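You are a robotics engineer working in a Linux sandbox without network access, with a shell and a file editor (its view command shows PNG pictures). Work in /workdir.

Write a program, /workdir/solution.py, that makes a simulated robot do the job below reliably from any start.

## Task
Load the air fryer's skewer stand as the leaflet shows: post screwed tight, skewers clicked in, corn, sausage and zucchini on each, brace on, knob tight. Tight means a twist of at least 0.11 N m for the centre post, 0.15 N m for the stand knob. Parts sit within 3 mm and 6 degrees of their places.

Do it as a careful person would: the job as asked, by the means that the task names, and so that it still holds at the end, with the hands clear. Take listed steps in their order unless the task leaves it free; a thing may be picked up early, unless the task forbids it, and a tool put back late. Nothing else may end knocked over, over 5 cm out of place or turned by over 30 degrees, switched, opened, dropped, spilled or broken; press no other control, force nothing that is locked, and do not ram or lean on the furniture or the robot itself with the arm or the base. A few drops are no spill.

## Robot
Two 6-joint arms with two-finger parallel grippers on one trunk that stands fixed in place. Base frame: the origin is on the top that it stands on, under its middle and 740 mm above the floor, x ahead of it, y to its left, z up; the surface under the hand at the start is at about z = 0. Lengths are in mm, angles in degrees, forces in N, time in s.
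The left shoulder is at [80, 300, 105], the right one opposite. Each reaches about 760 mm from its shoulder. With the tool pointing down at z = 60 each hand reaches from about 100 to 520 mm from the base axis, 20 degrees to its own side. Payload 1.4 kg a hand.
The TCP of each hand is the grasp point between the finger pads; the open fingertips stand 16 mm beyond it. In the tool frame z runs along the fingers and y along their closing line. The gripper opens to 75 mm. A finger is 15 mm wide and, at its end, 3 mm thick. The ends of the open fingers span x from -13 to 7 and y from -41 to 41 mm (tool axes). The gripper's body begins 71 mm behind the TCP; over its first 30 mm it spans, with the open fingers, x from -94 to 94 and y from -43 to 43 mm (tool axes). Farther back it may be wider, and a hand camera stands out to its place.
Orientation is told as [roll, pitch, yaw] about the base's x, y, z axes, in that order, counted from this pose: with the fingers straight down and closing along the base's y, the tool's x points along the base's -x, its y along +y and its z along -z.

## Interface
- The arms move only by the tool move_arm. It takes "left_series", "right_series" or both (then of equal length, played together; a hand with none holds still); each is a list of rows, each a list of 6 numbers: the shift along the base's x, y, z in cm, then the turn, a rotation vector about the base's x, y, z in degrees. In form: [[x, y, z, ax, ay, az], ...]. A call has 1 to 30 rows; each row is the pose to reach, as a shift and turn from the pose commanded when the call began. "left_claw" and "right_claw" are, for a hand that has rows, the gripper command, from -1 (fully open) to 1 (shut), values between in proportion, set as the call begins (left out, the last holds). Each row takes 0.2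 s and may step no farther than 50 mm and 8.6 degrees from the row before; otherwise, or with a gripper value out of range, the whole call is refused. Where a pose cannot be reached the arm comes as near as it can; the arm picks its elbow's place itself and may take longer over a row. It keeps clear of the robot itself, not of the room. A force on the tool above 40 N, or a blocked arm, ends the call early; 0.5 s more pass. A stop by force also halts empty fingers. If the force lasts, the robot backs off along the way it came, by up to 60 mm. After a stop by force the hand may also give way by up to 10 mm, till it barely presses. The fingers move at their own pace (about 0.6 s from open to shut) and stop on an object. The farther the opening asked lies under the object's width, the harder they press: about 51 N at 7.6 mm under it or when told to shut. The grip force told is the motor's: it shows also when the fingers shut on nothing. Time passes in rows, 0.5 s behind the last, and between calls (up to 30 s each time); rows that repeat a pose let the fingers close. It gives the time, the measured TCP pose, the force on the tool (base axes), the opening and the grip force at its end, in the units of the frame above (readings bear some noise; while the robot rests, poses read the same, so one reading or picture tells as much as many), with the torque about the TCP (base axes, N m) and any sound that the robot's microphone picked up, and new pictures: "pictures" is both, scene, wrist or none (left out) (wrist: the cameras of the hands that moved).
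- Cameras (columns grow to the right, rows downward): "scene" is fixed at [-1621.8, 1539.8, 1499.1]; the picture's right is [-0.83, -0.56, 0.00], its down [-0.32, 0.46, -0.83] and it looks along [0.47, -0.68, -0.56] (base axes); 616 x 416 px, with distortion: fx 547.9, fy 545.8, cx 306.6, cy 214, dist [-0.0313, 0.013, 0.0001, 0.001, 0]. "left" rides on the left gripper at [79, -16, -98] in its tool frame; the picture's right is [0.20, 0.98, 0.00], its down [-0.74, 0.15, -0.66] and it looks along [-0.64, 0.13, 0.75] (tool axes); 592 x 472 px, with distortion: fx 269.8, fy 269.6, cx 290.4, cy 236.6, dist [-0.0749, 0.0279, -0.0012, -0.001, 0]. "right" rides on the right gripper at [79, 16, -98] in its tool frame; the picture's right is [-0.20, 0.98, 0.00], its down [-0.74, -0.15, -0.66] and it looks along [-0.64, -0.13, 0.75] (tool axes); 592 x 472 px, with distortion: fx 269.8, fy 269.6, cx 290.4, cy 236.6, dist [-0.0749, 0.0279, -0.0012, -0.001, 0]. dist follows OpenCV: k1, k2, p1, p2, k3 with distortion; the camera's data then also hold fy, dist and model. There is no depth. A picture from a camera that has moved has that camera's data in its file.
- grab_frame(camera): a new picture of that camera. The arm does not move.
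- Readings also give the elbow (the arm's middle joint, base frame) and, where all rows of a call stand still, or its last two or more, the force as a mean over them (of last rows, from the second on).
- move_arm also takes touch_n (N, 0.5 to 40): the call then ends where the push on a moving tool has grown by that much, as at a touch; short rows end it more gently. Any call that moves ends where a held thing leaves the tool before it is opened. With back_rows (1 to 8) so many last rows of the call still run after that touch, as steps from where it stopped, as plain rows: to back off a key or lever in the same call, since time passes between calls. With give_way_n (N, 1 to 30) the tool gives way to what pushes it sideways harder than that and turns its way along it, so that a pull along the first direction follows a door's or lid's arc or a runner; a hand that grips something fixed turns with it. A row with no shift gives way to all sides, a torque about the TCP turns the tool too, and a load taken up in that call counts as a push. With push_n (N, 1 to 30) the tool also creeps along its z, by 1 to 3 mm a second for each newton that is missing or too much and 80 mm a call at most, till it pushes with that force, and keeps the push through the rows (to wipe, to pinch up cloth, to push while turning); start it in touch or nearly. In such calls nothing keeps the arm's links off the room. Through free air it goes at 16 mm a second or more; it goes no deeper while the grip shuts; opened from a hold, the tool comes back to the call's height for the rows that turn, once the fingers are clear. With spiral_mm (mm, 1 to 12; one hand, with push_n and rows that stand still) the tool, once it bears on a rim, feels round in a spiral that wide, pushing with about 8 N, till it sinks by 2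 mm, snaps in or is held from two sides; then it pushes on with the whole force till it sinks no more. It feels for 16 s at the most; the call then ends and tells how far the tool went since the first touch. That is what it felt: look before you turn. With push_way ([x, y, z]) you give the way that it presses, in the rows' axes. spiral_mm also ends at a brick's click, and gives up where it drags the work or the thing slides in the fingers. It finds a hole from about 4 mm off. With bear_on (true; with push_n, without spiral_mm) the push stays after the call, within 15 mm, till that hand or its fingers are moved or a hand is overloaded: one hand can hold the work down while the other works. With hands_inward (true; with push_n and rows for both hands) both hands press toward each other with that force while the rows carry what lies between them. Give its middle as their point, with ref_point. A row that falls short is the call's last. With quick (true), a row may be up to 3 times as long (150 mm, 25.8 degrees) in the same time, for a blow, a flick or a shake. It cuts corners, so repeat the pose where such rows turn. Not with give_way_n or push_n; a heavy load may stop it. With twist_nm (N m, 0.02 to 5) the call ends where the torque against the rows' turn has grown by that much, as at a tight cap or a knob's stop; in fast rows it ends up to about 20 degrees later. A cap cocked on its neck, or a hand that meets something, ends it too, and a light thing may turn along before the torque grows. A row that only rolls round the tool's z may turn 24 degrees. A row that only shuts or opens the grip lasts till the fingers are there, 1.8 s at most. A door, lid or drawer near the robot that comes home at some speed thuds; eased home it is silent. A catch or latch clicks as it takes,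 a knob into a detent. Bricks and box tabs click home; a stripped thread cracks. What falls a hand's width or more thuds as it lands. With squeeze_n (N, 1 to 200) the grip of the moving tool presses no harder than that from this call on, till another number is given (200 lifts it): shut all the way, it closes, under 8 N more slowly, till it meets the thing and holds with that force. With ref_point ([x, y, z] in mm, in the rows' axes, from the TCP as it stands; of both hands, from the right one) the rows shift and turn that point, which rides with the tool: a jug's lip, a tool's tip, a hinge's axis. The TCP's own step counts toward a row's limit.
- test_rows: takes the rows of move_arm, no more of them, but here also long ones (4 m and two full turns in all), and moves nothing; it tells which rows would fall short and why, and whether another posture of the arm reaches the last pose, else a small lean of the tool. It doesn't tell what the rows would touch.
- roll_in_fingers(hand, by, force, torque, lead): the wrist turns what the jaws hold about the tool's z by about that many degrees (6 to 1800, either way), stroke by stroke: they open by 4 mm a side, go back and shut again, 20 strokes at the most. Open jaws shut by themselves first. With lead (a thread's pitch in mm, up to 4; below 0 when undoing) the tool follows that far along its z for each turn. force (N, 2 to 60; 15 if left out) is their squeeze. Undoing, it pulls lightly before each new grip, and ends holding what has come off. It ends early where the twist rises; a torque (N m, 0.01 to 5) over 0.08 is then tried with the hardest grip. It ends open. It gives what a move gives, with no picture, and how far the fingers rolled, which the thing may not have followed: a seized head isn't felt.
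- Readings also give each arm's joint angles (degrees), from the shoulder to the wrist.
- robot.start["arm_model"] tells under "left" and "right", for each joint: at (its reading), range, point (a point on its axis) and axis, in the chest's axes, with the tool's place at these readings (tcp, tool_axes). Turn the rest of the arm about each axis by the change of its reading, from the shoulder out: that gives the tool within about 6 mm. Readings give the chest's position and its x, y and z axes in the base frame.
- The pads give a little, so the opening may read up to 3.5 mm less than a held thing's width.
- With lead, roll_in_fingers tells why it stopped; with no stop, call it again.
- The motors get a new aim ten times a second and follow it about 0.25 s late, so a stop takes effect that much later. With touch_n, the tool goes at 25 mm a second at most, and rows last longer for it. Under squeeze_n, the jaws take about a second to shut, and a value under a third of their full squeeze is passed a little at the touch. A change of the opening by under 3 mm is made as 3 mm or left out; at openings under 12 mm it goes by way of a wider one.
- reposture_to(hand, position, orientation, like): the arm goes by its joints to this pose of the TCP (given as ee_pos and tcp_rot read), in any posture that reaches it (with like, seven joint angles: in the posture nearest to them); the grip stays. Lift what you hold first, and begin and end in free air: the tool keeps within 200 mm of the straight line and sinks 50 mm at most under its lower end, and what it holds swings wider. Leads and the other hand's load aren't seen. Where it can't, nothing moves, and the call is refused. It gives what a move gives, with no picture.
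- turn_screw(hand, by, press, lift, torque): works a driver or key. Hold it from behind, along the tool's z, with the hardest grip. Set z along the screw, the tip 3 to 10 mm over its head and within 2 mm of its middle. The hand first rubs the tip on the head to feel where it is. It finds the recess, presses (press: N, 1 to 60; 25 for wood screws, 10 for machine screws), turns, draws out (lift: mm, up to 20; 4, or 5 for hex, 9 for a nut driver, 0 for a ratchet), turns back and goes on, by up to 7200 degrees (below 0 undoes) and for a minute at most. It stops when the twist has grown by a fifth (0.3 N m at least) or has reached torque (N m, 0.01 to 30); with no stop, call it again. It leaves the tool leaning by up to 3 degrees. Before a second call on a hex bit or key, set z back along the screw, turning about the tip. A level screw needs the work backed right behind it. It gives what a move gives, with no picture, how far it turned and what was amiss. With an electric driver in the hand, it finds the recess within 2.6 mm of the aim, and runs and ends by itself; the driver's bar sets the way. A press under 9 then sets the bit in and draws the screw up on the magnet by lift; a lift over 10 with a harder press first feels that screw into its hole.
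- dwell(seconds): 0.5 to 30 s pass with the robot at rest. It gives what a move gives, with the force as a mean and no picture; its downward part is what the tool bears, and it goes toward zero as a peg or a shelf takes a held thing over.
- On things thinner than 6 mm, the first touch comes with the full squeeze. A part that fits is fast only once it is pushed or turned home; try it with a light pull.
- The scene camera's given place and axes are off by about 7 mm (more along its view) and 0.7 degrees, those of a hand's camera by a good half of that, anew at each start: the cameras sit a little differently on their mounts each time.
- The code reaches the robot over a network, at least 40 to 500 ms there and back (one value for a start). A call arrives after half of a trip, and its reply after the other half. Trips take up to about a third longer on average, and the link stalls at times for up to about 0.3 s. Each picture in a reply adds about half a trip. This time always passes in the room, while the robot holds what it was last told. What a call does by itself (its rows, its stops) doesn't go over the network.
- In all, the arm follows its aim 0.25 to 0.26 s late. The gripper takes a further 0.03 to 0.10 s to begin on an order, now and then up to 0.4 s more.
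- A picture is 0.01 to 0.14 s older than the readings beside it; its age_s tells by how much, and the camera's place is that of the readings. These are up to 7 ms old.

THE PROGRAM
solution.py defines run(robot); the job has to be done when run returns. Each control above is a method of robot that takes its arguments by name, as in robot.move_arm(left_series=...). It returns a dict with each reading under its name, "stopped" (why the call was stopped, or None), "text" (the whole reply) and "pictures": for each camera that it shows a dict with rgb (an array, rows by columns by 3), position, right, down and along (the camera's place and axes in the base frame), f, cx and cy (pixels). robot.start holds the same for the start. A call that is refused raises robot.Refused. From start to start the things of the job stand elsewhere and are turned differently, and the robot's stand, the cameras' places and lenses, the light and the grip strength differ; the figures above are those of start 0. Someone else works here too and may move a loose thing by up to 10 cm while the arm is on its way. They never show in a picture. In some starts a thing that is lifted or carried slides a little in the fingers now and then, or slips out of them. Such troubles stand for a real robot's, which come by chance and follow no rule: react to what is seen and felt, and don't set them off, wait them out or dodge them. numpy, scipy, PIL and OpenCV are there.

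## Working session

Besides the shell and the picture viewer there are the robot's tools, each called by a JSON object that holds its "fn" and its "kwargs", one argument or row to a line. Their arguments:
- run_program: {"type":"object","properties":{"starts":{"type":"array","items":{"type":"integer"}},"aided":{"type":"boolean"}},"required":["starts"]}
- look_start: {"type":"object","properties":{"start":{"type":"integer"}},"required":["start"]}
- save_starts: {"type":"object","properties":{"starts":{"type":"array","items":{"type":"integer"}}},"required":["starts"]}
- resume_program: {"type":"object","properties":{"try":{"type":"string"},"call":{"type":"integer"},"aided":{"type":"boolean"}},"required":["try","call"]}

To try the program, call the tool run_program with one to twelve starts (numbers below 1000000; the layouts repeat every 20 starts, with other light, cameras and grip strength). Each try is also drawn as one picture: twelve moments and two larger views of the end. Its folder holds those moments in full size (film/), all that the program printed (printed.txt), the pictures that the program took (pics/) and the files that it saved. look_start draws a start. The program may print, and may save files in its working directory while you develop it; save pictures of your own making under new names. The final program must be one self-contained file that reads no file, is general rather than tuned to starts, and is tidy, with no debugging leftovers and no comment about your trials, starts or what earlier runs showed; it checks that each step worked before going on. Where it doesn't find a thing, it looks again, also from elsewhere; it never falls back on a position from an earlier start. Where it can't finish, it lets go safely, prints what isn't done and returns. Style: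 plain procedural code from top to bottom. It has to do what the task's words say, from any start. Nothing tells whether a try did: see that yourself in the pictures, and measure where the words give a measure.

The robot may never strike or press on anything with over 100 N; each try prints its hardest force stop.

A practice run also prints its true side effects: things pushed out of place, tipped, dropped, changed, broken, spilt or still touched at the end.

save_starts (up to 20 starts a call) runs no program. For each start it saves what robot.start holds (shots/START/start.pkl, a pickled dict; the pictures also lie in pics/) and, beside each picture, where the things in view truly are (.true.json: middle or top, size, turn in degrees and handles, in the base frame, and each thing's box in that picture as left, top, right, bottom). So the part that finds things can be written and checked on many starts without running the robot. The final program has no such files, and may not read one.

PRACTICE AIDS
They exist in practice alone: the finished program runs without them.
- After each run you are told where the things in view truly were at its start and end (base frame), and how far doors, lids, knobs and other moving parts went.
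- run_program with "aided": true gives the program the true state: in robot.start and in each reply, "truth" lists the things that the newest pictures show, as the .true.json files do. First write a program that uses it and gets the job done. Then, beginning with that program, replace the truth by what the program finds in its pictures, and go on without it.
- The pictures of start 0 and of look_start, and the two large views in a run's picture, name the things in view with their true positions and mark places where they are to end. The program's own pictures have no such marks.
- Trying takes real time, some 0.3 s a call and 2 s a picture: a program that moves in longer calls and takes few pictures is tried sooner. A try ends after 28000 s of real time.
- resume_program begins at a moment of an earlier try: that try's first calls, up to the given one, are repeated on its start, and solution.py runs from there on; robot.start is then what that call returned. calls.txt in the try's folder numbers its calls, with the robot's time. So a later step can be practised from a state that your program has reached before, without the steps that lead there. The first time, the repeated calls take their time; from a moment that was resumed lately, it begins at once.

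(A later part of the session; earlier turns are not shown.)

View /tmp/a.jpg

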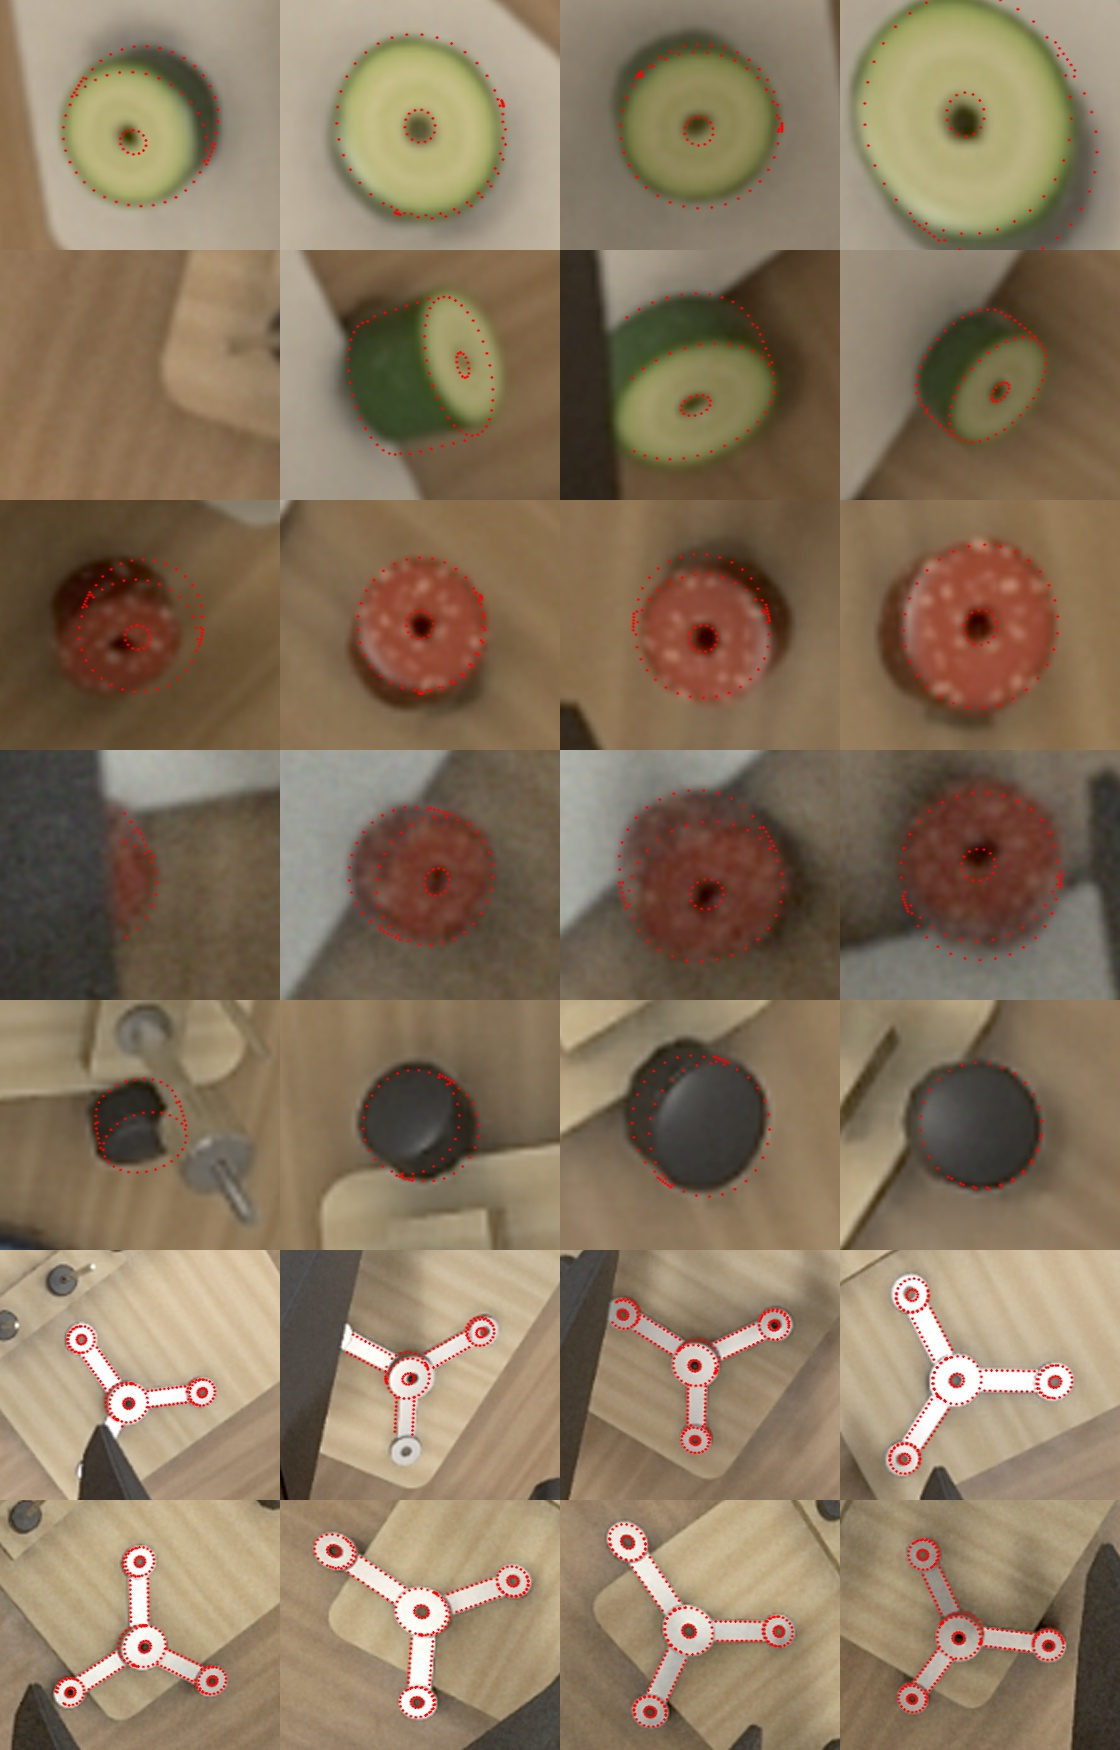

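```bash
cd /workdir && ls && ls src dev && wc -l src/*.py && cat build.sh && cat src/10_base.py src/15_shapes.py
```

```text
__pycache__
build.sh
dev
pics
runs
shots
solution.py
src
start0
dev:
base1.py
cal.pkl
cal2.pkl
e1.py
e2.py
e3.py
e4.py
e5.py
e6.py
e7.py
ex1.py
ex2.py
ex3.py
fing.py
hook.py
kin.py
lib.py
mont.py
plot.py
sub.py
t1.py
t2.py
t3.py
t4.py
t5.py
t6.py
t7.py
t8.py
t9.py
u1.py
u10.py
u11.py
u12.py
u13.py
u14.py
u2.py
u3.py
u4.py
u5.py
u6.py
u7.py
u8.py
u9.py
v1.py
v2.py
v3.py
v4.py
v5.py
v6.py
vis0.py
x.py

src:
10_base.py
15_shapes.py
20_move.py
30_see.py
40_calibrate.py
50_survey.py
60_handle.py
70_mount.py
90_run.py
  206 src/10_base.py
  148 src/15_shapes.py
  189 src/20_move.py
  230 src/30_see.py
  164 src/40_calibrate.py
  138 src/50_survey.py
  205 src/60_handle.py
   88 src/70_mount.py
   18 src/90_run.py
 1386 total
#!/bin/bash
cd /workdir
cat src/*.py > solution.py
if [ -n "$1" ]; then cat dev/hook.py >> solution.py; for f in "$@"; do cat dev/$f.py >> solution.py; done; fi
python3 -m py_compile solution.py && wc -l solution.py
"""Loads the air fryer's skewer stand: post, skewers, corn, sausage, zucchini, brace, knob.

Lengths are in mm, angles in degrees, forces in N. A pose is a 4 x 4 matrix. A thing's own frame
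has its origin in the middle of its underside and z along its axis.
"""
from functools import lru_cache
from itertools import count as counter
from types import SimpleNamespace as Record

import cv2
import numpy as np
from numpy.linalg import inv as inverse
from scipy.optimize import least_squares
from scipy.spatial import ConvexHull
from scipy.spatial.transform import Rotation

UP = np.array([0.0, 0.0, 1.0])
TOOL_DOWN = np.diag([-1.0, 1.0, -1.0])
JOINTS = [0, 1, 3, 4, 5, 6]
JOINT_FRICTION = np.array([0.27, 0.62, 0.52, 0.40, 0.38, 0.42])
JOINT_STIFFNESS = np.array([80.0, 80.0, 80.0, 10.0, 10.0, 10.0])
WIGGLE = JOINT_FRICTION * [1, 1, -1, 1, 1, 1]
FULL_OPENING = 75.0
NUMBERS = counter()

job = Record()


class Setback(Exception):
    """A step did not work out."""


def expect(condition, trouble):
    if not condition:
        raise Setback(trouble)


# ---------------------------------------------------------------- poses

def turn(vector):
    return cv2.Rodrigues(np.radians(np.array(vector, float)))[0]


def turn_of(axes):
    return Rotation.from_matrix(axes).as_rotvec(degrees=True)


def frame(place=(0, 0, 0), axes=np.eye(3)):
    pose = np.eye(4)
    pose[:3, :3], pose[:3, 3] = axes, place
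    return pose


def carry(pose, points):
    return np.asarray(points, float) @ pose[:3, :3].T + pose[:3, 3]


def shifted(pose, shift):
    return frame(pose[:3, 3] + shift, pose[:3, :3])


def stepped(pose, step):
    """The pose shifted and turned by six numbers given in its own axes."""
    return pose @ frame(step[:3], turn(step[3:]))


def step_between(start, end):
    change = inverse(start) @ end
    return np.r_[change[:3, 3], turn_of(change[:3, :3])]


def unit(vector):
    return vector / np.maximum(np.linalg.norm(vector, axis=-1, keepdims=True), 1e-9)


def cross(a, b):
    return np.array([a[1] * b[2] - a[2] * b[1], a[2] * b[0] - a[0] * b[2], a[0] * b[1] - a[1] * b[0]])


def angle_about(axis, start, end):
    return np.degrees(np.arctan2(axis @ cross(start, end), start @ end - (axis @ start) * (axis @ end)))


def lean(pose):
    return np.degrees(np.arccos(np.clip(pose[2, 2], -1, 1)))


def heading_of(pose):
    return np.degrees(np.arctan2(pose[1, 0] - pose[0, 1], pose[0, 0] + pose[1, 1]))


def ring(count):
    angles = np.arange(count) * 2 * np.pi / count
    return np.c_[np.cos(angles), np.sin(angles), np.zeros(count)]


def tool_axes(heading, tilt):
    """Fingers pointing down, tilted forward by tilt towards the heading."""
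    return turn([0, 0, heading]) @ turn([0, -tilt, 0]) @ TOOL_DOWN


# ---------------------------------------------------------------- arm kinematics

def make_arm(side):
    start = job.robot.start
    model = start["arm_model"][side]
    chest = np.array(start["chest position"])
    arm = Record(side=side, sign=1 if side == "left" else -1, held=None, grip=None)
    arm.offset, arm.base, arm.sightings = np.zeros(6), frame(), []
    arm.at = np.array(model["at"])[JOINTS]
    arm.limits = np.array(model["range"])[JOINTS]
    arm.axes = unit(np.array(model["axis"])[JOINTS])
    arm.points = np.array(model["point"])[JOINTS] + chest
    arm.home = frame(model["tcp"] + chest, Rotation.from_matrix(np.transpose(model["tool_axes"])).as_matrix())
    arm.wrist = arm.points[5] + arm.axes[5] * (arm.axes[5] @ (arm.points[4] - arm.points[5]))
    arm.command = read_pose(arm)
    picture = start["pictures"][side]
    camera_axes = Rotation.from_matrix(np.transpose([picture[k] for k in ("right", "down", "along")]))
    arm.mount = inverse(read_pose(arm)) @ frame(picture["position"], camera_axes.as_matrix())
    return arm


def links(arm, angles):
    """How each link has moved from the model's posture."""
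    moved, chain = np.eye(4), []
    for axis, point, change in zip(arm.axes, arm.points, angles - arm.at):
        rotation = turn(axis * change)
        moved = moved @ frame(point - rotation @ point, rotation)
        chain.append(moved)
    return chain


def forward(arm, angles):
    return links(arm, angles)[-1] @ arm.home


def true_pose(arm, angles):
    """Where the tool truly is at some joint readings, going by the calibration."""
    return arm.base @ forward(arm, angles + arm.offset)


def joint_angles(arm, pose):
    """The elbow-up joint angles for a tool pose, or None beyond the arm's length."""
    axes, points = arm.axes, arm.points
    moved = pose @ inverse(arm.home)
    wrist = carry(moved, arm.wrist)
    swing = angle_about(axes[0], arm.wrist - points[0], wrist - points[0])
    back = turn(-swing * axes[0])
    wrist, rotation = back @ (wrist - points[0]) + points[0], back @ moved[:3, :3]
    pitch = angle_about(axes[1], cross(axes[1], axes[5]), cross(axes[1], rotation @ axes[5]))
    rotation = turn(-pitch * axes[1]) @ rotation
    bend = angle_about(axes[4], axes[5], rotation @ axes[5])
    roll = angle_about(axes[5], axes[4], turn(-bend * axes[4]) @ rotation @ axes[4])
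    reach = wrist + turn(pitch * axes[1]) @ (points[3] - arm.wrist) - points[1]
    upper, fore = points[2] - points[1], points[3] - points[2]
    cosine = (reach @ reach - upper @ upper - fore @ fore) / (2 * np.sqrt((upper @ upper) * (fore @ fore)))
    if abs(cosine) > 0.99:
        return None
    elbow = np.degrees(np.arccos(cosine)) - angle_about(axes[1], upper, fore)
    shoulder = angle_about(axes[1], upper + turn(elbow * axes[1]) @ fore, reach)
    return arm.at + [swing, shoulder, elbow, (pitch - shoulder - elbow + 180) % 360 - 180, bend, roll]


def joint_room(arm, angles):
    return min((angles - arm.limits[:, 0]).min(), (arm.limits[:, 1] - angles).min())


def solve(arm, pose, room=3.0):
    """The joint readings that truly bring the tool to a pose, or None if out of reach."""
    angles = joint_angles(arm, inverse(arm.base) @ pose)
    if angles is None or joint_room(arm, angles - arm.offset) < room:
        return None
    return angles - arm.offset


def read_pose(arm):
    rotation = Rotation.from_euler("xyz", job.reply[arm.side + "_tcp_rot"], degrees=True)
    return frame(job.reply[arm.side + "_ee_pos"], rotation.as_matrix() @ TOOL_DOWN)


def read_angles(arm):
    return joint_angles(arm, read_pose(arm))


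def tool_pose(arm):
    return true_pose(arm, read_angles(arm))


def other_arm(arm):
    return job.right if arm is job.left else job.left


def bearing(arm, place):
    return np.degrees(np.arctan2(*(place - arm.points[0])[1::-1]))


def opening(arm):
    return job.reply[arm.side + "_gripper_width"]


def deflection(arm, angles, force, point):
    """How far the soft joints must be commanded ahead for the tool to exert a force at a point."""
    chain = [arm.base @ link for link in links(arm, angles + arm.offset)]
    torques = [(link[:3, :3] @ axis) @ cross(point - carry(link, origin), force) / 1000
               for link, axis, origin in zip(chain, arm.axes, arm.points)]
    return np.degrees(torques / JOINT_STIFFNESS)


# ---------------------------------------------------------------- shapes of the things

ANY, BRIGHT, BLUE = 0, 1, 2
TINTS = np.array([[0.0, 0.0, 0.0], [0.6, 0.6, 0.52], [-0.68, -0.04, 0.73]])
SOCKET_TOP = 18.0
SPOKES = 52.0 * ring(3)
PEG = 10.0
FOOD_HEIGHT = 18.0
FOODS = ("corn", "sausage", "zucchini")


def circle(x, y, radius, z, tint=ANY):
    """An edge as rows of point, tangent and tint: the colour that grows to its right (or fades, if negative)."""
    outward = ring(int(10 + 1.3 * radius))
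    return np.c_[outward * radius + [x, y, z], np.cross(UP, outward), np.full(len(outward), tint)]


def line(start, end, tint=ANY, spacing=3.0):
    start, end = np.array(start, float), np.array(end, float)
    count = max(2, int(np.linalg.norm(end - start) / spacing))
    points = np.linspace(start, end, count + 2)[1:-1]
    return np.c_[points, np.tile(unit(end - start), (count, 1)), np.full(count, tint)]


def skin(x, y, radius, low, high):
    """Points on the wall and the ends of an upright cylinder."""
    wall = ring(int(4 + radius)) * radius
    layers = [wall + [x, y, z] for z in np.linspace(low, high, 2 + int((high - low) / 6))]
    return np.vstack(layers + [wall[::2] * 0.5 + [x, y, z] for z in (low, high)])


def make_shape(drums, edges=(), solids=(), cloud=None, slabs=()):
    """Drums (x, y, radius, low, high, bevel) show their rims and sides; solids only stand in the way."""
    cores = [(x, y, radius - bevel, low + bevel, high - bevel) for x, y, radius, low, high, bevel in drums]
    rims = [circle(x, y, radius, z) for x, y, radius, low, high in cores for z in (low, high) if radius > 2.5]
    cloud = np.vstack([skin(*solid[:5]) for solid in [*drums, *solids]]) if cloud is None else cloud
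    return Record(drums=drums, edges=np.vstack(rims + list(edges)), solids=cores + list(solids), cloud=cloud,
                  slabs=slabs, height=cloud[:, 2].max(), radius=np.hypot(cloud[:, 0], cloud[:, 1]).max())


def dish_shape():
    sockets = np.vstack([SPOKES, [0, 0, 0]])
    edges = [circle(0, 0, 90, 15.5, -BLUE)] + [circle(x, y, 11.1, SOCKET_TOP, -BRIGHT) for x, y, _ in sockets]
    return make_shape([], edges, [(0, 0, 90, 0, 15.5)] + [(x, y, 11, 0, SOCKET_TOP) for x, y, _ in sockets])


def brace_shape():
    drums = [(0, 0, 13, 0, 12, 0.3)] + [(x, y, 9, 0, 5, 0.3) for x, y, _ in SPOKES]
    edges = [circle(0, 0, 3.5, 12)] + [circle(x, y, 3, 5) for x, y, _ in SPOKES]
    for outward in ring(3):
        for side in (-1, 1):
            edges.append(line(*[outward * r + side * 5.5 * cross(UP, outward) + 3 * UP for r in (13, 44)]))
    return make_shape(drums, edges, [(x, y, 5, 0, 3) for r in (18, 28, 38) for x, y, _ in ring(3) * r])


def food_shape(radius):
    return make_shape([(0, 0, radius, 0, FOOD_HEIGHT, 0.7)], [circle(0, 0, 3.5, FOOD_HEIGHT)])


def leaflet_shape():
    corners = np.array([[0, 210, 0], [0, -210, 0], [96, -210, 265], [96, 210, 265]], float)
    edges = [line(a, b, -BRIGHT, 10) for a, b in zip(corners, np.roll(corners, -1, 0))]
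    rows = np.linspace(corners[:2], corners[:1:-1], 20)
    return make_shape([], edges, cloud=np.vstack([np.linspace(a, b, 29) for a, b in rows]))


def board_shape(*slabs):
    """Level boards, each as its middle and half its size; the lower one is brighter than the table."""
    edges, cloud = [], []
    for k, (middle, half) in enumerate(slabs):
        corners = middle + np.array([[1, -1, 1], [1, 1, 1], [-1, 1, 1], [-1, -1, 1]]) * half
        for a, b in zip(corners, np.roll(corners, -1, 0)):
            inset = unit(b - a) * (1 if k else 14)
            edges.append(line(a + inset, b - inset, ANY if k else -BRIGHT, 6))
            cloud.append(line(a, b, spacing=5)[:, :3])
    return make_shape([], edges, cloud=np.vstack(cloud), slabs=slabs)


def finger_shape():
    """The outline of the open fingers as the hand's own camera sees it."""
    corners = np.array([[7.09, 21.96, -51.22], [7.34, 6.44, -14.61], [7, 1.89, 12.5], [7, -0.89, 11.64],
                        [-4.31, -0.8, 12.12], [-23.74, -0.33, -10], [-60.25, 2.4, -50]]) + [0, FULL_OPENING / 2, 0]
    sides = [corners, corners[::-1] * [1, -1, 1]]
    return make_shape([], [line(a, b, BRIGHT, 2.5) for side in sides for a, b in zip(side, side[1:])], cloud=corners)


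SHAPES = {
    "dish": dish_shape(),
    "post": make_shape([(0, 0, 3, 0, 10, 0), (0, 0, 8, 10, 13, 0.3), (0, 0, 5, 13, 62, 0),
                        (0, 0, 11, 62, 82, 0.3), (0, 0, 3, 82, 106, 0)]),
    "skewer": make_shape([(0, 0, 9, 10, 22, 0.7), (0, 0, 1.8, 22, 90, 0)],
                         solids=[(0, 0, 3, 0, 10), (0, 0, 1, 90, 96)]),
    "corn": food_shape(22),
    "sausage": food_shape(17),
    "zucchini": food_shape(20),
    "brace": brace_shape(),
    "knob": make_shape([(0, 0, 15, 0, 18, 0.7)]),
    "leaflet": leaflet_shape(),
    "vegetable board": board_shape(([0, 0, 5], [110, 115, 5])),
    "skewer board": board_shape(([0, 0, 5], [95, 100, 5]), ([50, 0, 16.5], [15, 85, 6.5])),
    "unseen": make_shape([], [circle(0, 0, 1, 0)], cloud=np.zeros((1, 3)),
                         slabs=[([0, 0, 0], [900, 900, 135]), ([1350, 0, 0], [900, 900, 900])]),
    "fingers": finger_shape(),
}


def make_thing(kind, pose):
    return Record(number=next(NUMBERS), kind=kind, pose=pose, mounted=False)


def cloud_of(things):
    return np.vstack([carry(thing.pose, SHAPES[thing.kind].cloud) for thing in things] + [np.zeros((0, 3))])


FINGER_FRONT = np.array([[6.0, 3.0, 15.5], [6.0, 8.5, -10.0], [6.0, 25.0, -50.0], [6.0, 25.0, -69.0]])
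FINGER_BACK = np.array([[-7.0, 0.0, 16.0], [-24.5, 0.0, -10.0], [-50.0, 0.0, -50.0], [-94.0, 0.0, -69.0]])


def box(xs, ys, zs):
    return np.array([[x, y, z] for x in xs for y in ys for z in zs], float)


def convex(corners):
    hull = ConvexHull(corners)
    corners = hull.points[hull.vertices]
    middle = (corners.min(0) + corners.max(0)) / 2
    return Record(corners=corners, faces=np.unique(hull.equations.round(4), axis=0), middle=middle,
                  radius=np.linalg.norm(corners - middle, axis=1).max())


@lru_cache(maxsize=None)
def gripper_solids(width):
    """The fingers and the gripper's front as convex solids in the tool frame."""
    pieces = [[[x, side * (width / 2 + y), front[2]]
               for front, back in zip(FINGER_FRONT[k:k + 2], FINGER_BACK[k:k + 2])
               for x in (front[0], back[0]) for y in (0, front[1])] for side in (-1, 1) for k in range(3)]
    return [convex(corners) for corners in pieces + [box((-94, 7), (-50, 50), (-63, -102))]]


def hand_solids(arm, width, kind=None, grip=None):
    """The whole hand, with a thing of some kind held at the pose grip in the tool frame."""
    solids = gripper_solids(round(width)) + [convex(box((-84, -10), (-34, 34), (-102, -215))),
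                                             convex(carry(arm.mount, box((-24, 24), (-24, 24), (-28, 2))))]
    for x, y, radius, low, high in SHAPES[kind].solids if kind else ():
        solids.append(convex(carry(grip, np.vstack([ring(8) * radius + [x, y, z] for z in (low, high)]))))
    return solids
```

```bash
cd /workdir && cat src/20_move.py src/30_see.py
```

```text
# ---------------------------------------------------------------- moving

def call(control, **arguments):
    try:
        job.reply = getattr(job.robot, control)(**arguments)
    except job.robot.Refused as refusal:
        raise Setback(f"{control} was refused: {refusal}") from refusal
    return job.reply


def series(arm, postures):
    """The rows for some postures, with turns that run on past half a turn."""
    rows = [np.zeros(6)]
    for angles in postures:
        pose = forward(arm, angles)
        vector = turn_of(pose[:3, :3] @ arm.command[:3, :3].T)
        if np.linalg.norm(vector - rows[-1][3:]) > 180:
            vector -= 360 * unit(vector)
        rows.append(np.r_[(pose[:3, 3] - arm.command[:3, 3]) / 10, vector])
    return {arm.side + "_series": np.array(rows[1:]).tolist()}


def play(arm, postures, **options):
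    """Commands a series of joint postures. False if the robot stopped on the way."""
    for first in range(0, len(postures), 30):
        batch = postures[first:first + 30]
        reply = call("move_arm", **series(arm, batch), **options)
        stopped = reply["stopped"] or "out of reach" in reply["text"]
        arm.command = read_pose(arm) if stopped else forward(arm, batch[-1])
        if stopped:
            return False
    return True


def allowed(arm, postures):
    """Whether the robot would let the arm through these postures without meeting its own body."""
    rows = series(arm, postures[::-1][::len(postures) // 30 + 1][::-1])
    try:
        return "fall short" not in job.robot.test_rows(**rows)["text"]
    except job.robot.Refused:
        return False


def commanded(arm):
    return joint_angles(arm, arm.command)


def sweep(arm, start, end, pace=40.0):
    """Postures from one to another, no more than pace apart at the tool."""
    count = 1
    while True:
        postures = [start + (end - start) * k / count for k in range(count + 1)]
        poses = [forward(arm, angles) for angles in postures]
        steps = np.array([step_between(a, b) for a, b in zip(poses, poses[1:])])
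        excess = max(np.linalg.norm(steps[:, :3], axis=1).max() / pace,
                     np.linalg.norm(steps[:, 3:], axis=1).max() / 7.5)
        if excess <= 1:
            return postures[1:]
        count = max(count + 1, int(count * excess))


def wiggled(postures, first=2.0, last=2.0):
    """Adds a small to-and-fro to each joint, which keeps its friction from sticking."""
    sizes = np.linspace(first, last, len(postures))
    return [angles + WIGGLE * size * (-1) ** k for k, (angles, size) in enumerate(zip(postures, sizes))]


def fading(angles, count=12):
    return wiggled([angles] * count, 2.5, 0.9) + [angles]


def trust_reading(arm, share=0.7):
    """After settling in free air, the reading tells where the command truly lies."""
    arm.command = stepped(arm.command, share * step_between(arm.command, read_pose(arm)))


def set_opening(arm, width, squeeze=200):
    options = {arm.side + "_series": [[0.0] * 6] * 3, arm.side + "_claw": 1 - 2 * width / FULL_OPENING}
    call("move_arm", squeeze_n=squeeze, **options)


def straight(arm, start, end, pace):
    """Postures that take the tool along a straight line between two poses, or None."""
    step = step_between(start, end)
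    count = int(max(np.linalg.norm(step[:3]) / pace, np.linalg.norm(step[3:]) / min(pace, 5))) + 1
    postures = [solve(arm, stepped(start, step * k / count), 0.5) for k in range(1, count + 1)]
    return None if any(angles is None for angles in postures) else postures


def settle(arm, pose, within=0.6):
    """Brings the tool precisely to a nearby pose in free air."""
    goal = solve(arm, pose, 0.5)
    for _ in range(3):
        play(arm, sweep(arm, commanded(arm), goal, 10) + fading(goal))
        trust_reading(arm)
        if np.linalg.norm(tool_pose(arm)[:3, 3] - pose[:3, 3]) < within:
            break


# ---------------------------------------------------------------- keeping clear of things

def surroundings(arm, without=()):
    """Everything that the hand must not touch: points on the things, and the boards as slabs."""
    other = other_arm(arm)
    other_hand = np.vstack([(solid.corners + solid.corners[:, None]).reshape(-1, 3) / 2
                            for solid in hand_solids(other, opening(other))])
    things = [thing for thing in job.things if thing not in without and thing is not arm.held]
    slabs = [(inverse(thing.pose @ frame(middle)), half) for thing in things for middle, half in SHAPES[thing.kind].slabs]
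    return Record(points=np.vstack([cloud_of(things), job.fixed, carry(tool_pose(other), other_hand)]), slabs=slabs)


def clearance(tool, solids, room, slack=0.0):
    """How near the hand comes to anything; the table and the boards count as slack lower. 60 is far."""
    corners = carry(tool, np.vstack([solid.corners for solid in solids]))
    gap = min([60.0, corners[:, 2].min() + slack]
              + [(np.abs(carry(back, corners + slack * UP)) - half).max(1).min() for back, half in room.slabs])
    local = carry(inverse(tool), room.points)
    local = local[(local ** 2).sum(1) < 300 ** 2]
    for solid in solids:
        near = local[((local - solid.middle) ** 2).sum(1) < (solid.radius + gap) ** 2]
        if len(near):
            gap = min(gap, (near @ solid.faces[:, :3].T + solid.faces[:, 3]).max(1).min())
    return gap


def raised(arm, angles, height):
    """A posture with the tool that much higher, tilted forward if it has to be."""
    pose = shifted(true_pose(arm, angles), height * UP)
    level = turn(arm.axes[0] * angles[0]) @ arm.axes[1]
    for tilt in range(0, 45, 5):
        higher = solve(arm, frame(pose[:3, 3], turn(-tilt * level) @ pose[:3, :3]))
        if higher is not None:
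            return higher
    return angles


def route(arm, start, goal, margin):
    """Postures that lead from one to the other with room to spare, or None."""
    solids = hand_solids(arm, opening(arm), arm.held and arm.held.kind, arm.grip)
    around = surroundings(arm)

    def room(angles):
        return clearance(true_pose(arm, angles), solids, around)

    def leg(first, last, least):
        fine, postures, share = [first] + sweep(arm, first, last, 8), [], 0
        for angles in fine[1:]:
            gap = room(angles)
            if gap < least:
                return None
            share += 8 / np.clip(gap, 8, 32)
            if share >= 1:
                postures.append(angles)
                share = 0
        return postures + [last] * 2

    if room(goal) < margin:
        return None
    tight = min(margin, room(start) - 1.5)
    detours = [[]] + [[raised(arm, start, up), raised(arm, goal, down)]
                      for up, down in ((30, 30), (30, 70), (70, 30), (70, 70), (120, 70), (70, 120), (130, 130))]
    detours += [[raised(arm, start, 30), raised(arm, (start + goal) / 2 + job.random.normal(0, 1, 6) * [15, 20, 20, 0, 0, 0], 60),
                 raised(arm, goal, 30)] for _ in range(25)]
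    for stops in detours:
        stops, postures = [start] + stops + [goal], [start]
        for k, (first, last) in enumerate(zip(stops, stops[1:])):
            part = leg(first, last, margin if k else tight) if joint_room(arm, last) > 0 else None
            if part is None:
                break
            for angles in part:
                postures += sweep(arm, postures[-1], angles)
        else:
            return postures[1:]
    return None


def travel(arm, goal, margin=12, onward=()):
    """Moves the arm to a posture around whatever is in the way, if it can go onward from there."""
    if goal is None or any(angles is None for angles in onward):
        return False
    postures = route(arm, commanded(arm), goal, margin)
    return postures is not None and allowed(arm, [*postures, *onward]) and play(arm, postures)


def park(arm):
    """Draws the hand back to its own side, high over the table."""
    goal = np.array([-35.0, -25, 95, 80, 90, 0])
    if np.abs(commanded(arm) - goal).max() > 1:
        expect(any(travel(arm, goal, margin) for margin in (20, 8, 2)), f"the {arm.side} hand cannot draw back")


# ---------------------------------------------------------------- pictures

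def take_view(arm):
    picture = job.robot.grab_frame(camera=arm.side)["pictures"][arm.side]
    return make_view(arm, picture, read_angles(arm), opening(arm))


def make_view(arm, picture, angles, width):
    view = Record(arm=arm, lens=picture, angles=angles, width=width, maps={})
    view.colour = cv2.GaussianBlur(picture["rgb"].astype(np.float32), (0, 0), 0.8)
    view.noise = float(np.median(np.linalg.norm(np.diff(view.colour, axis=1), axis=2)))
    place_view(view)
    return view


def place_view(view):
    view.tool = true_pose(view.arm, view.angles)
    view.pose = view.tool @ view.arm.mount
    view.hand = gripper_solids(view.width)
    view.beyond = []


def project(view, points):
    return through_lens(view.lens, (points - view.pose[:3, 3]) @ view.pose[:3, :3])


def through_lens(lens, local):
    depth = np.maximum(local[..., 2], 1.0)
    x, y = local[..., 0] / depth, local[..., 1] / depth
    k1, k2, p1, p2 = lens["dist"][:4]
    square = np.minimum(x * x + y * y, 4.0)
    radial = 1 + k1 * square + k2 * square ** 2
    return np.stack([lens["f"] * (x * radial + 2 * p1 * x * y + p2 * (square + 2 * x * x)) + lens["cx"],
                     lens["fy"] * (y * radial + 2 * p2 * x * y + p1 * (square + 2 * y * y)) + lens["cy"]], -1)


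def sample(image, pixels):
    pixels = np.asarray(pixels, np.float32)
    return cv2.remap(image, pixels[..., 0], pixels[..., 1], cv2.INTER_LINEAR, borderMode=cv2.BORDER_REPLICATE)


def in_picture(view, pixels, border=3):
    height, width = view.colour.shape[:2]
    return ((pixels > border) & (pixels < [width - 1 - border, height - 1 - border])).all(-1)


def hand_mask(view):
    if "hand" not in view.maps:
        mask = np.zeros(view.colour.shape[:2], np.uint8)
        for solid in view.hand:
            pixels = project(view, carry(view.tool, solid.corners))
            cv2.fillConvexPoly(mask, cv2.convexHull(np.round(pixels).astype(np.int32)), 1)
        view.maps["hand"] = cv2.dilate(mask, np.ones((9, 9), np.uint8)).astype(np.float32)
    return view.maps["hand"]


def behind_hand(eye, points, tool, solids, margin=1.2):
    """Which points a hand hides from an eye, or from each of many."""
    eye = carry(inverse(tool), eye)[..., None, :]
    rays = carry(inverse(tool), points) - eye
    hidden = np.zeros(rays.shape[:-1], bool)
    for solid in solids:
        height = eye @ solid.faces[:, :3].T + solid.faces[:, 3] - margin
        slope = rays @ solid.faces[:, :3].T
        meet = -height / np.where(np.abs(slope) < 1e-9, 1e-9, slope)
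        hidden |= np.where(slope < 0, meet, 0).max(-1) < np.where(slope >= 0, meet, 1).min(-1).clip(max=1)
    return hidden


def behind_thing(eye, points, thing, margin=-0.25):
    """Which points one of the thing's cylinders hides from an eye, or from each of many."""
    eye = carry(inverse(thing.pose), eye)[..., None, :]
    rays = carry(inverse(thing.pose), points) - eye
    rise = np.where(np.abs(rays[..., 2]) < 1e-6, 1e-6, rays[..., 2])
    hidden = np.zeros(rise.shape, bool)
    for x, y, radius, low, high in SHAPES[thing.kind].solids:
        ends = np.sort([(low - margin - eye[..., 2]) / rise, (high + margin - eye[..., 2]) / rise], axis=0).clip(0, 1)
        start, level = eye[..., :2] - (x, y), rays[..., :2]
        nearest = np.clip(-(level * start).sum(-1) / ((level ** 2).sum(-1) + 1e-9), *ends)
        distance = np.linalg.norm(start + level * nearest[..., None], axis=-1)
        hidden |= (ends[1] > ends[0]) & (distance < radius + margin)
    return hidden


def top_view(view, image, centre, half, height, scale=1.0):
    """The picture redrawn as seen from straight above a level plane; x runs along the columns."""
    steps = np.arange(-half, half + 1e-6, scale)
    x, y = np.meshgrid(centre[0] + steps, centre[1] + steps)
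    points = np.stack([x, y, np.full_like(x, height)], -1)
    pixels = project(view, points)
    return sample(image, pixels), in_picture(view, pixels) & (sample(hand_mask(view), pixels) < 0.5), points


# ---------------------------------------------------------------- fitting outlines to pictures

def outline(view, things, others=()):
    """The edges of some things that the camera can see, as rows of point, tangent and tint."""
    parts = []
    for thing in things:
        shape = SHAPES[thing.kind]
        eye = carry(inverse(thing.pose), view.pose[:3, 3])
        edges = [shape.edges]
        for x, y, radius, low, high, bevel in shape.drums:
            distance = np.hypot(eye[0] - x, eye[1] - y)
            for side in (-1, 1) if distance > 1.5 * radius and high - low > 6 else ():
                angle = np.arctan2(eye[1] - y, eye[0] - x) + side * np.arccos(radius / distance)
                ends = [[x + radius * np.cos(angle), y + radius * np.sin(angle), z] for z in (low + bevel, high - bevel)]
                edges.append(line(*ends, spacing=2.5))
        edges = np.vstack(edges)
        parts.append(np.c_[carry(thing.pose, edges[:, :3]), edges[:, 3:6] @ thing.pose[:3, :3].T, edges[:, 6]])
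    edges = np.vstack(parts)
    ahead = (edges[:, :3] - view.pose[:3, 3]) @ view.pose[:3, 2] > 30
    edges = edges[ahead & in_picture(view, project(view, edges[:, :3]))]
    for thing in [*things, *others]:
        edges = edges[~behind_thing(view.pose[:3, 3], edges[:, :3], thing)]
    for tool, solids in [(view.tool, view.hand), *view.beyond]:
        edges = edges[~behind_hand(view.pose[:3, 3], edges[:, :3], tool, solids)]
    return edges


def edge_normals(view, edges):
    pixels = project(view, edges[:, :3])
    along = unit(project(view, edges[:, :3] + 0.05 * edges[:, 3:6]) - pixels)
    return pixels, np.c_[-along[:, 1], along[:, 0]]


def slope_maps(view, blur):
    """For each tint, the way the picture changes at each pixel, as a complex number of size under 1."""
    if blur not in view.maps:
        slope = sum(part * cv2.Sobel(view.colour, cv2.CV_32F, *order, scale=1 / 8)
                    for part, order in ((1, (1, 0)), (1j, (0, 1))))
        power = (np.abs(slope) ** 2).sum(2)
        slope /= np.sqrt(power + 6 * view.noise ** 2)[..., None]
        maps = np.array([(slope ** 2).sum(2)] + [slope @ tint for tint in TINTS[1:]], np.complex64)
        view.maps[blur] = np.array([cv2.GaussianBlur(m[..., None].view(np.float32), (0, 0), blur).view(np.complex64)[..., 0]
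                                    for m in maps])
    return view.maps[blur]


def match(views, things, shifts, blur=1.0, others=()):
    """How well the things' outline follows the pictures' edges at each of many shifts."""
    total, count = np.zeros(len(shifts)), 0
    for view in views:
        edges = outline(view, things, others)
        if not len(edges):
            continue
        tints = edges[:, 6].astype(int)
        normals = edge_normals(view, edges)[1] @ [1, -1j]
        normals = np.where(tints == ANY, normals ** 2, normals * np.sign(tints))
        maps = slope_maps(view, blur)
        pixels = np.round(project(view, (edges[:, :3] + shifts[:, None]).astype(np.float32))).astype(int)
        columns, rows = pixels[..., 0].clip(0, maps.shape[2] - 1), pixels[..., 1].clip(0, maps.shape[1] - 1)
        total += (maps[np.abs(tints), rows, columns] * normals).real.sum(1)
        count += len(edges)
    return total / (count + 25)


def grid(*reaches, step):
    """All shifts within a reach along each axis."""
    axes = [np.arange(-int(reach / step), int(reach / step) + 1) * step for reach in reaches]
    return np.stack(np.meshgrid(*axes), -1).reshape(-1, 3)


def move_things(things, motion):
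    for thing in things:
        thing.pose = motion @ thing.pose


def search(views, things, shifts, turns=((0, 0, 0),), blur=1.0, others=(), pivot=None):
    """Moves the things by the shift and the turn that match the pictures best; gives that match."""
    pivot, best = things[0].pose if pivot is None else pivot, (-np.inf, None)
    for vector in turns:
        motion = stepped(pivot, [0, 0, 0, *vector]) @ inverse(pivot)
        scores = match(views, [make_thing(thing.kind, motion @ thing.pose) for thing in things], shifts, blur, others)
        if scores.max() > best[0]:
            best = scores.max(), shifted(motion, shifts[scores.argmax()])
    move_things(things, best[1])
    return best[0]


def find_edges(view, pixels, normals, tints, reach):
    """The clearest colour step on each normal within reach: its offset and its strength."""
    offsets = np.arange(-reach - 1.5, reach + 1.6, 0.5)
    across = pixels[:, None] + offsets[None, :, None] * normals[:, None]
    colours = sum(sample(view.colour, across + k * normals[:, None, ::-1] * [1, -1]) for k in (-1.2, 0, 1.2)) / 3
    change = (colours[:, 3:-1] - colours[:, 1:-3] + 0.5 * (colours[:, 4:] - colours[:, :-4])) / 2
    contrasts = TINTS[np.abs(tints)] * np.sign(tints)[:, None]
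    strength = np.where((tints == ANY)[:, None], np.linalg.norm(change, axis=2),
                        np.einsum("ntc,nc->nt", change, contrasts))
    offsets = offsets[3:-3]
    before, middle, after = strength[:, :-2], strength[:, 1:-1], strength[:, 2:]
    peaks = np.where((middle >= before) & (middle >= after), middle, 0)
    best = np.argmax(np.sqrt(peaks.clip(0)) * (1 - 0.5 * (offsets / (reach + 0.5)) ** 2), axis=1)
    rows = np.arange(len(best))
    a, b, c = before[rows, best], middle[rows, best], after[rows, best]
    return offsets[best] + 0.25 * np.clip((a - c) / np.minimum(a - 2 * b + c, -1e-6), -2, 2), peaks[rows, best]


def fit(views, things, spread, pivot=None, reaches=(4, 3, 2, 2), others=()):
    """Moves the things as one body onto the pictures' edges; gives the share of the outline found.

    The spread tells how far they may lie off along and about the pivot's axes.
    """
    pivot = things[0].pose if pivot is None else pivot
    step, share = np.zeros(6), 0.0
    for reach in reaches:
        here = stepped(pivot, step)
        nudges = [stepped(pivot, step + 0.01 * change) @ inverse(here) for change in np.eye(6)]
        rows = [np.zeros((0, 8))]
        for view in views:
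            edges = outline(view, things, others)
            if len(edges):
                pixels, normals = edge_normals(view, edges)
                offsets, strength = find_edges(view, pixels, normals, edges[:, 6].astype(int), reach)
                slopes = [((project(view, carry(nudge, edges[:, :3])) - pixels) * normals).sum(1) / 0.01
                          for nudge in nudges]
                rows.append(np.c_[np.transpose(slopes), offsets, (strength / view.noise - 1).clip(0, 3) / 3])
        rows = np.vstack(rows)
        slopes, offsets, trust = rows[:, :6], rows[:, 6], rows[:, 7]
        change, prior = np.zeros(6), 1 / np.square(spread)
        for scale in (reach, reach / 2, reach / 4, reach / 4):
            weights = trust / (1 + ((offsets - slopes @ change) / scale) ** 2) / max(1, reach / 2) ** 2
            change = np.linalg.solve(slopes.T @ (slopes * weights[:, None]) + np.diag(prior),
                                     slopes.T @ (weights * offsets) - prior * step)
        step = step + change
        move_things(things, stepped(pivot, step) @ inverse(here))
        share = ((np.abs(offsets - slopes @ change) < 1) & (trust > 0.3)).sum() / (len(rows) + 10)
    return share
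```

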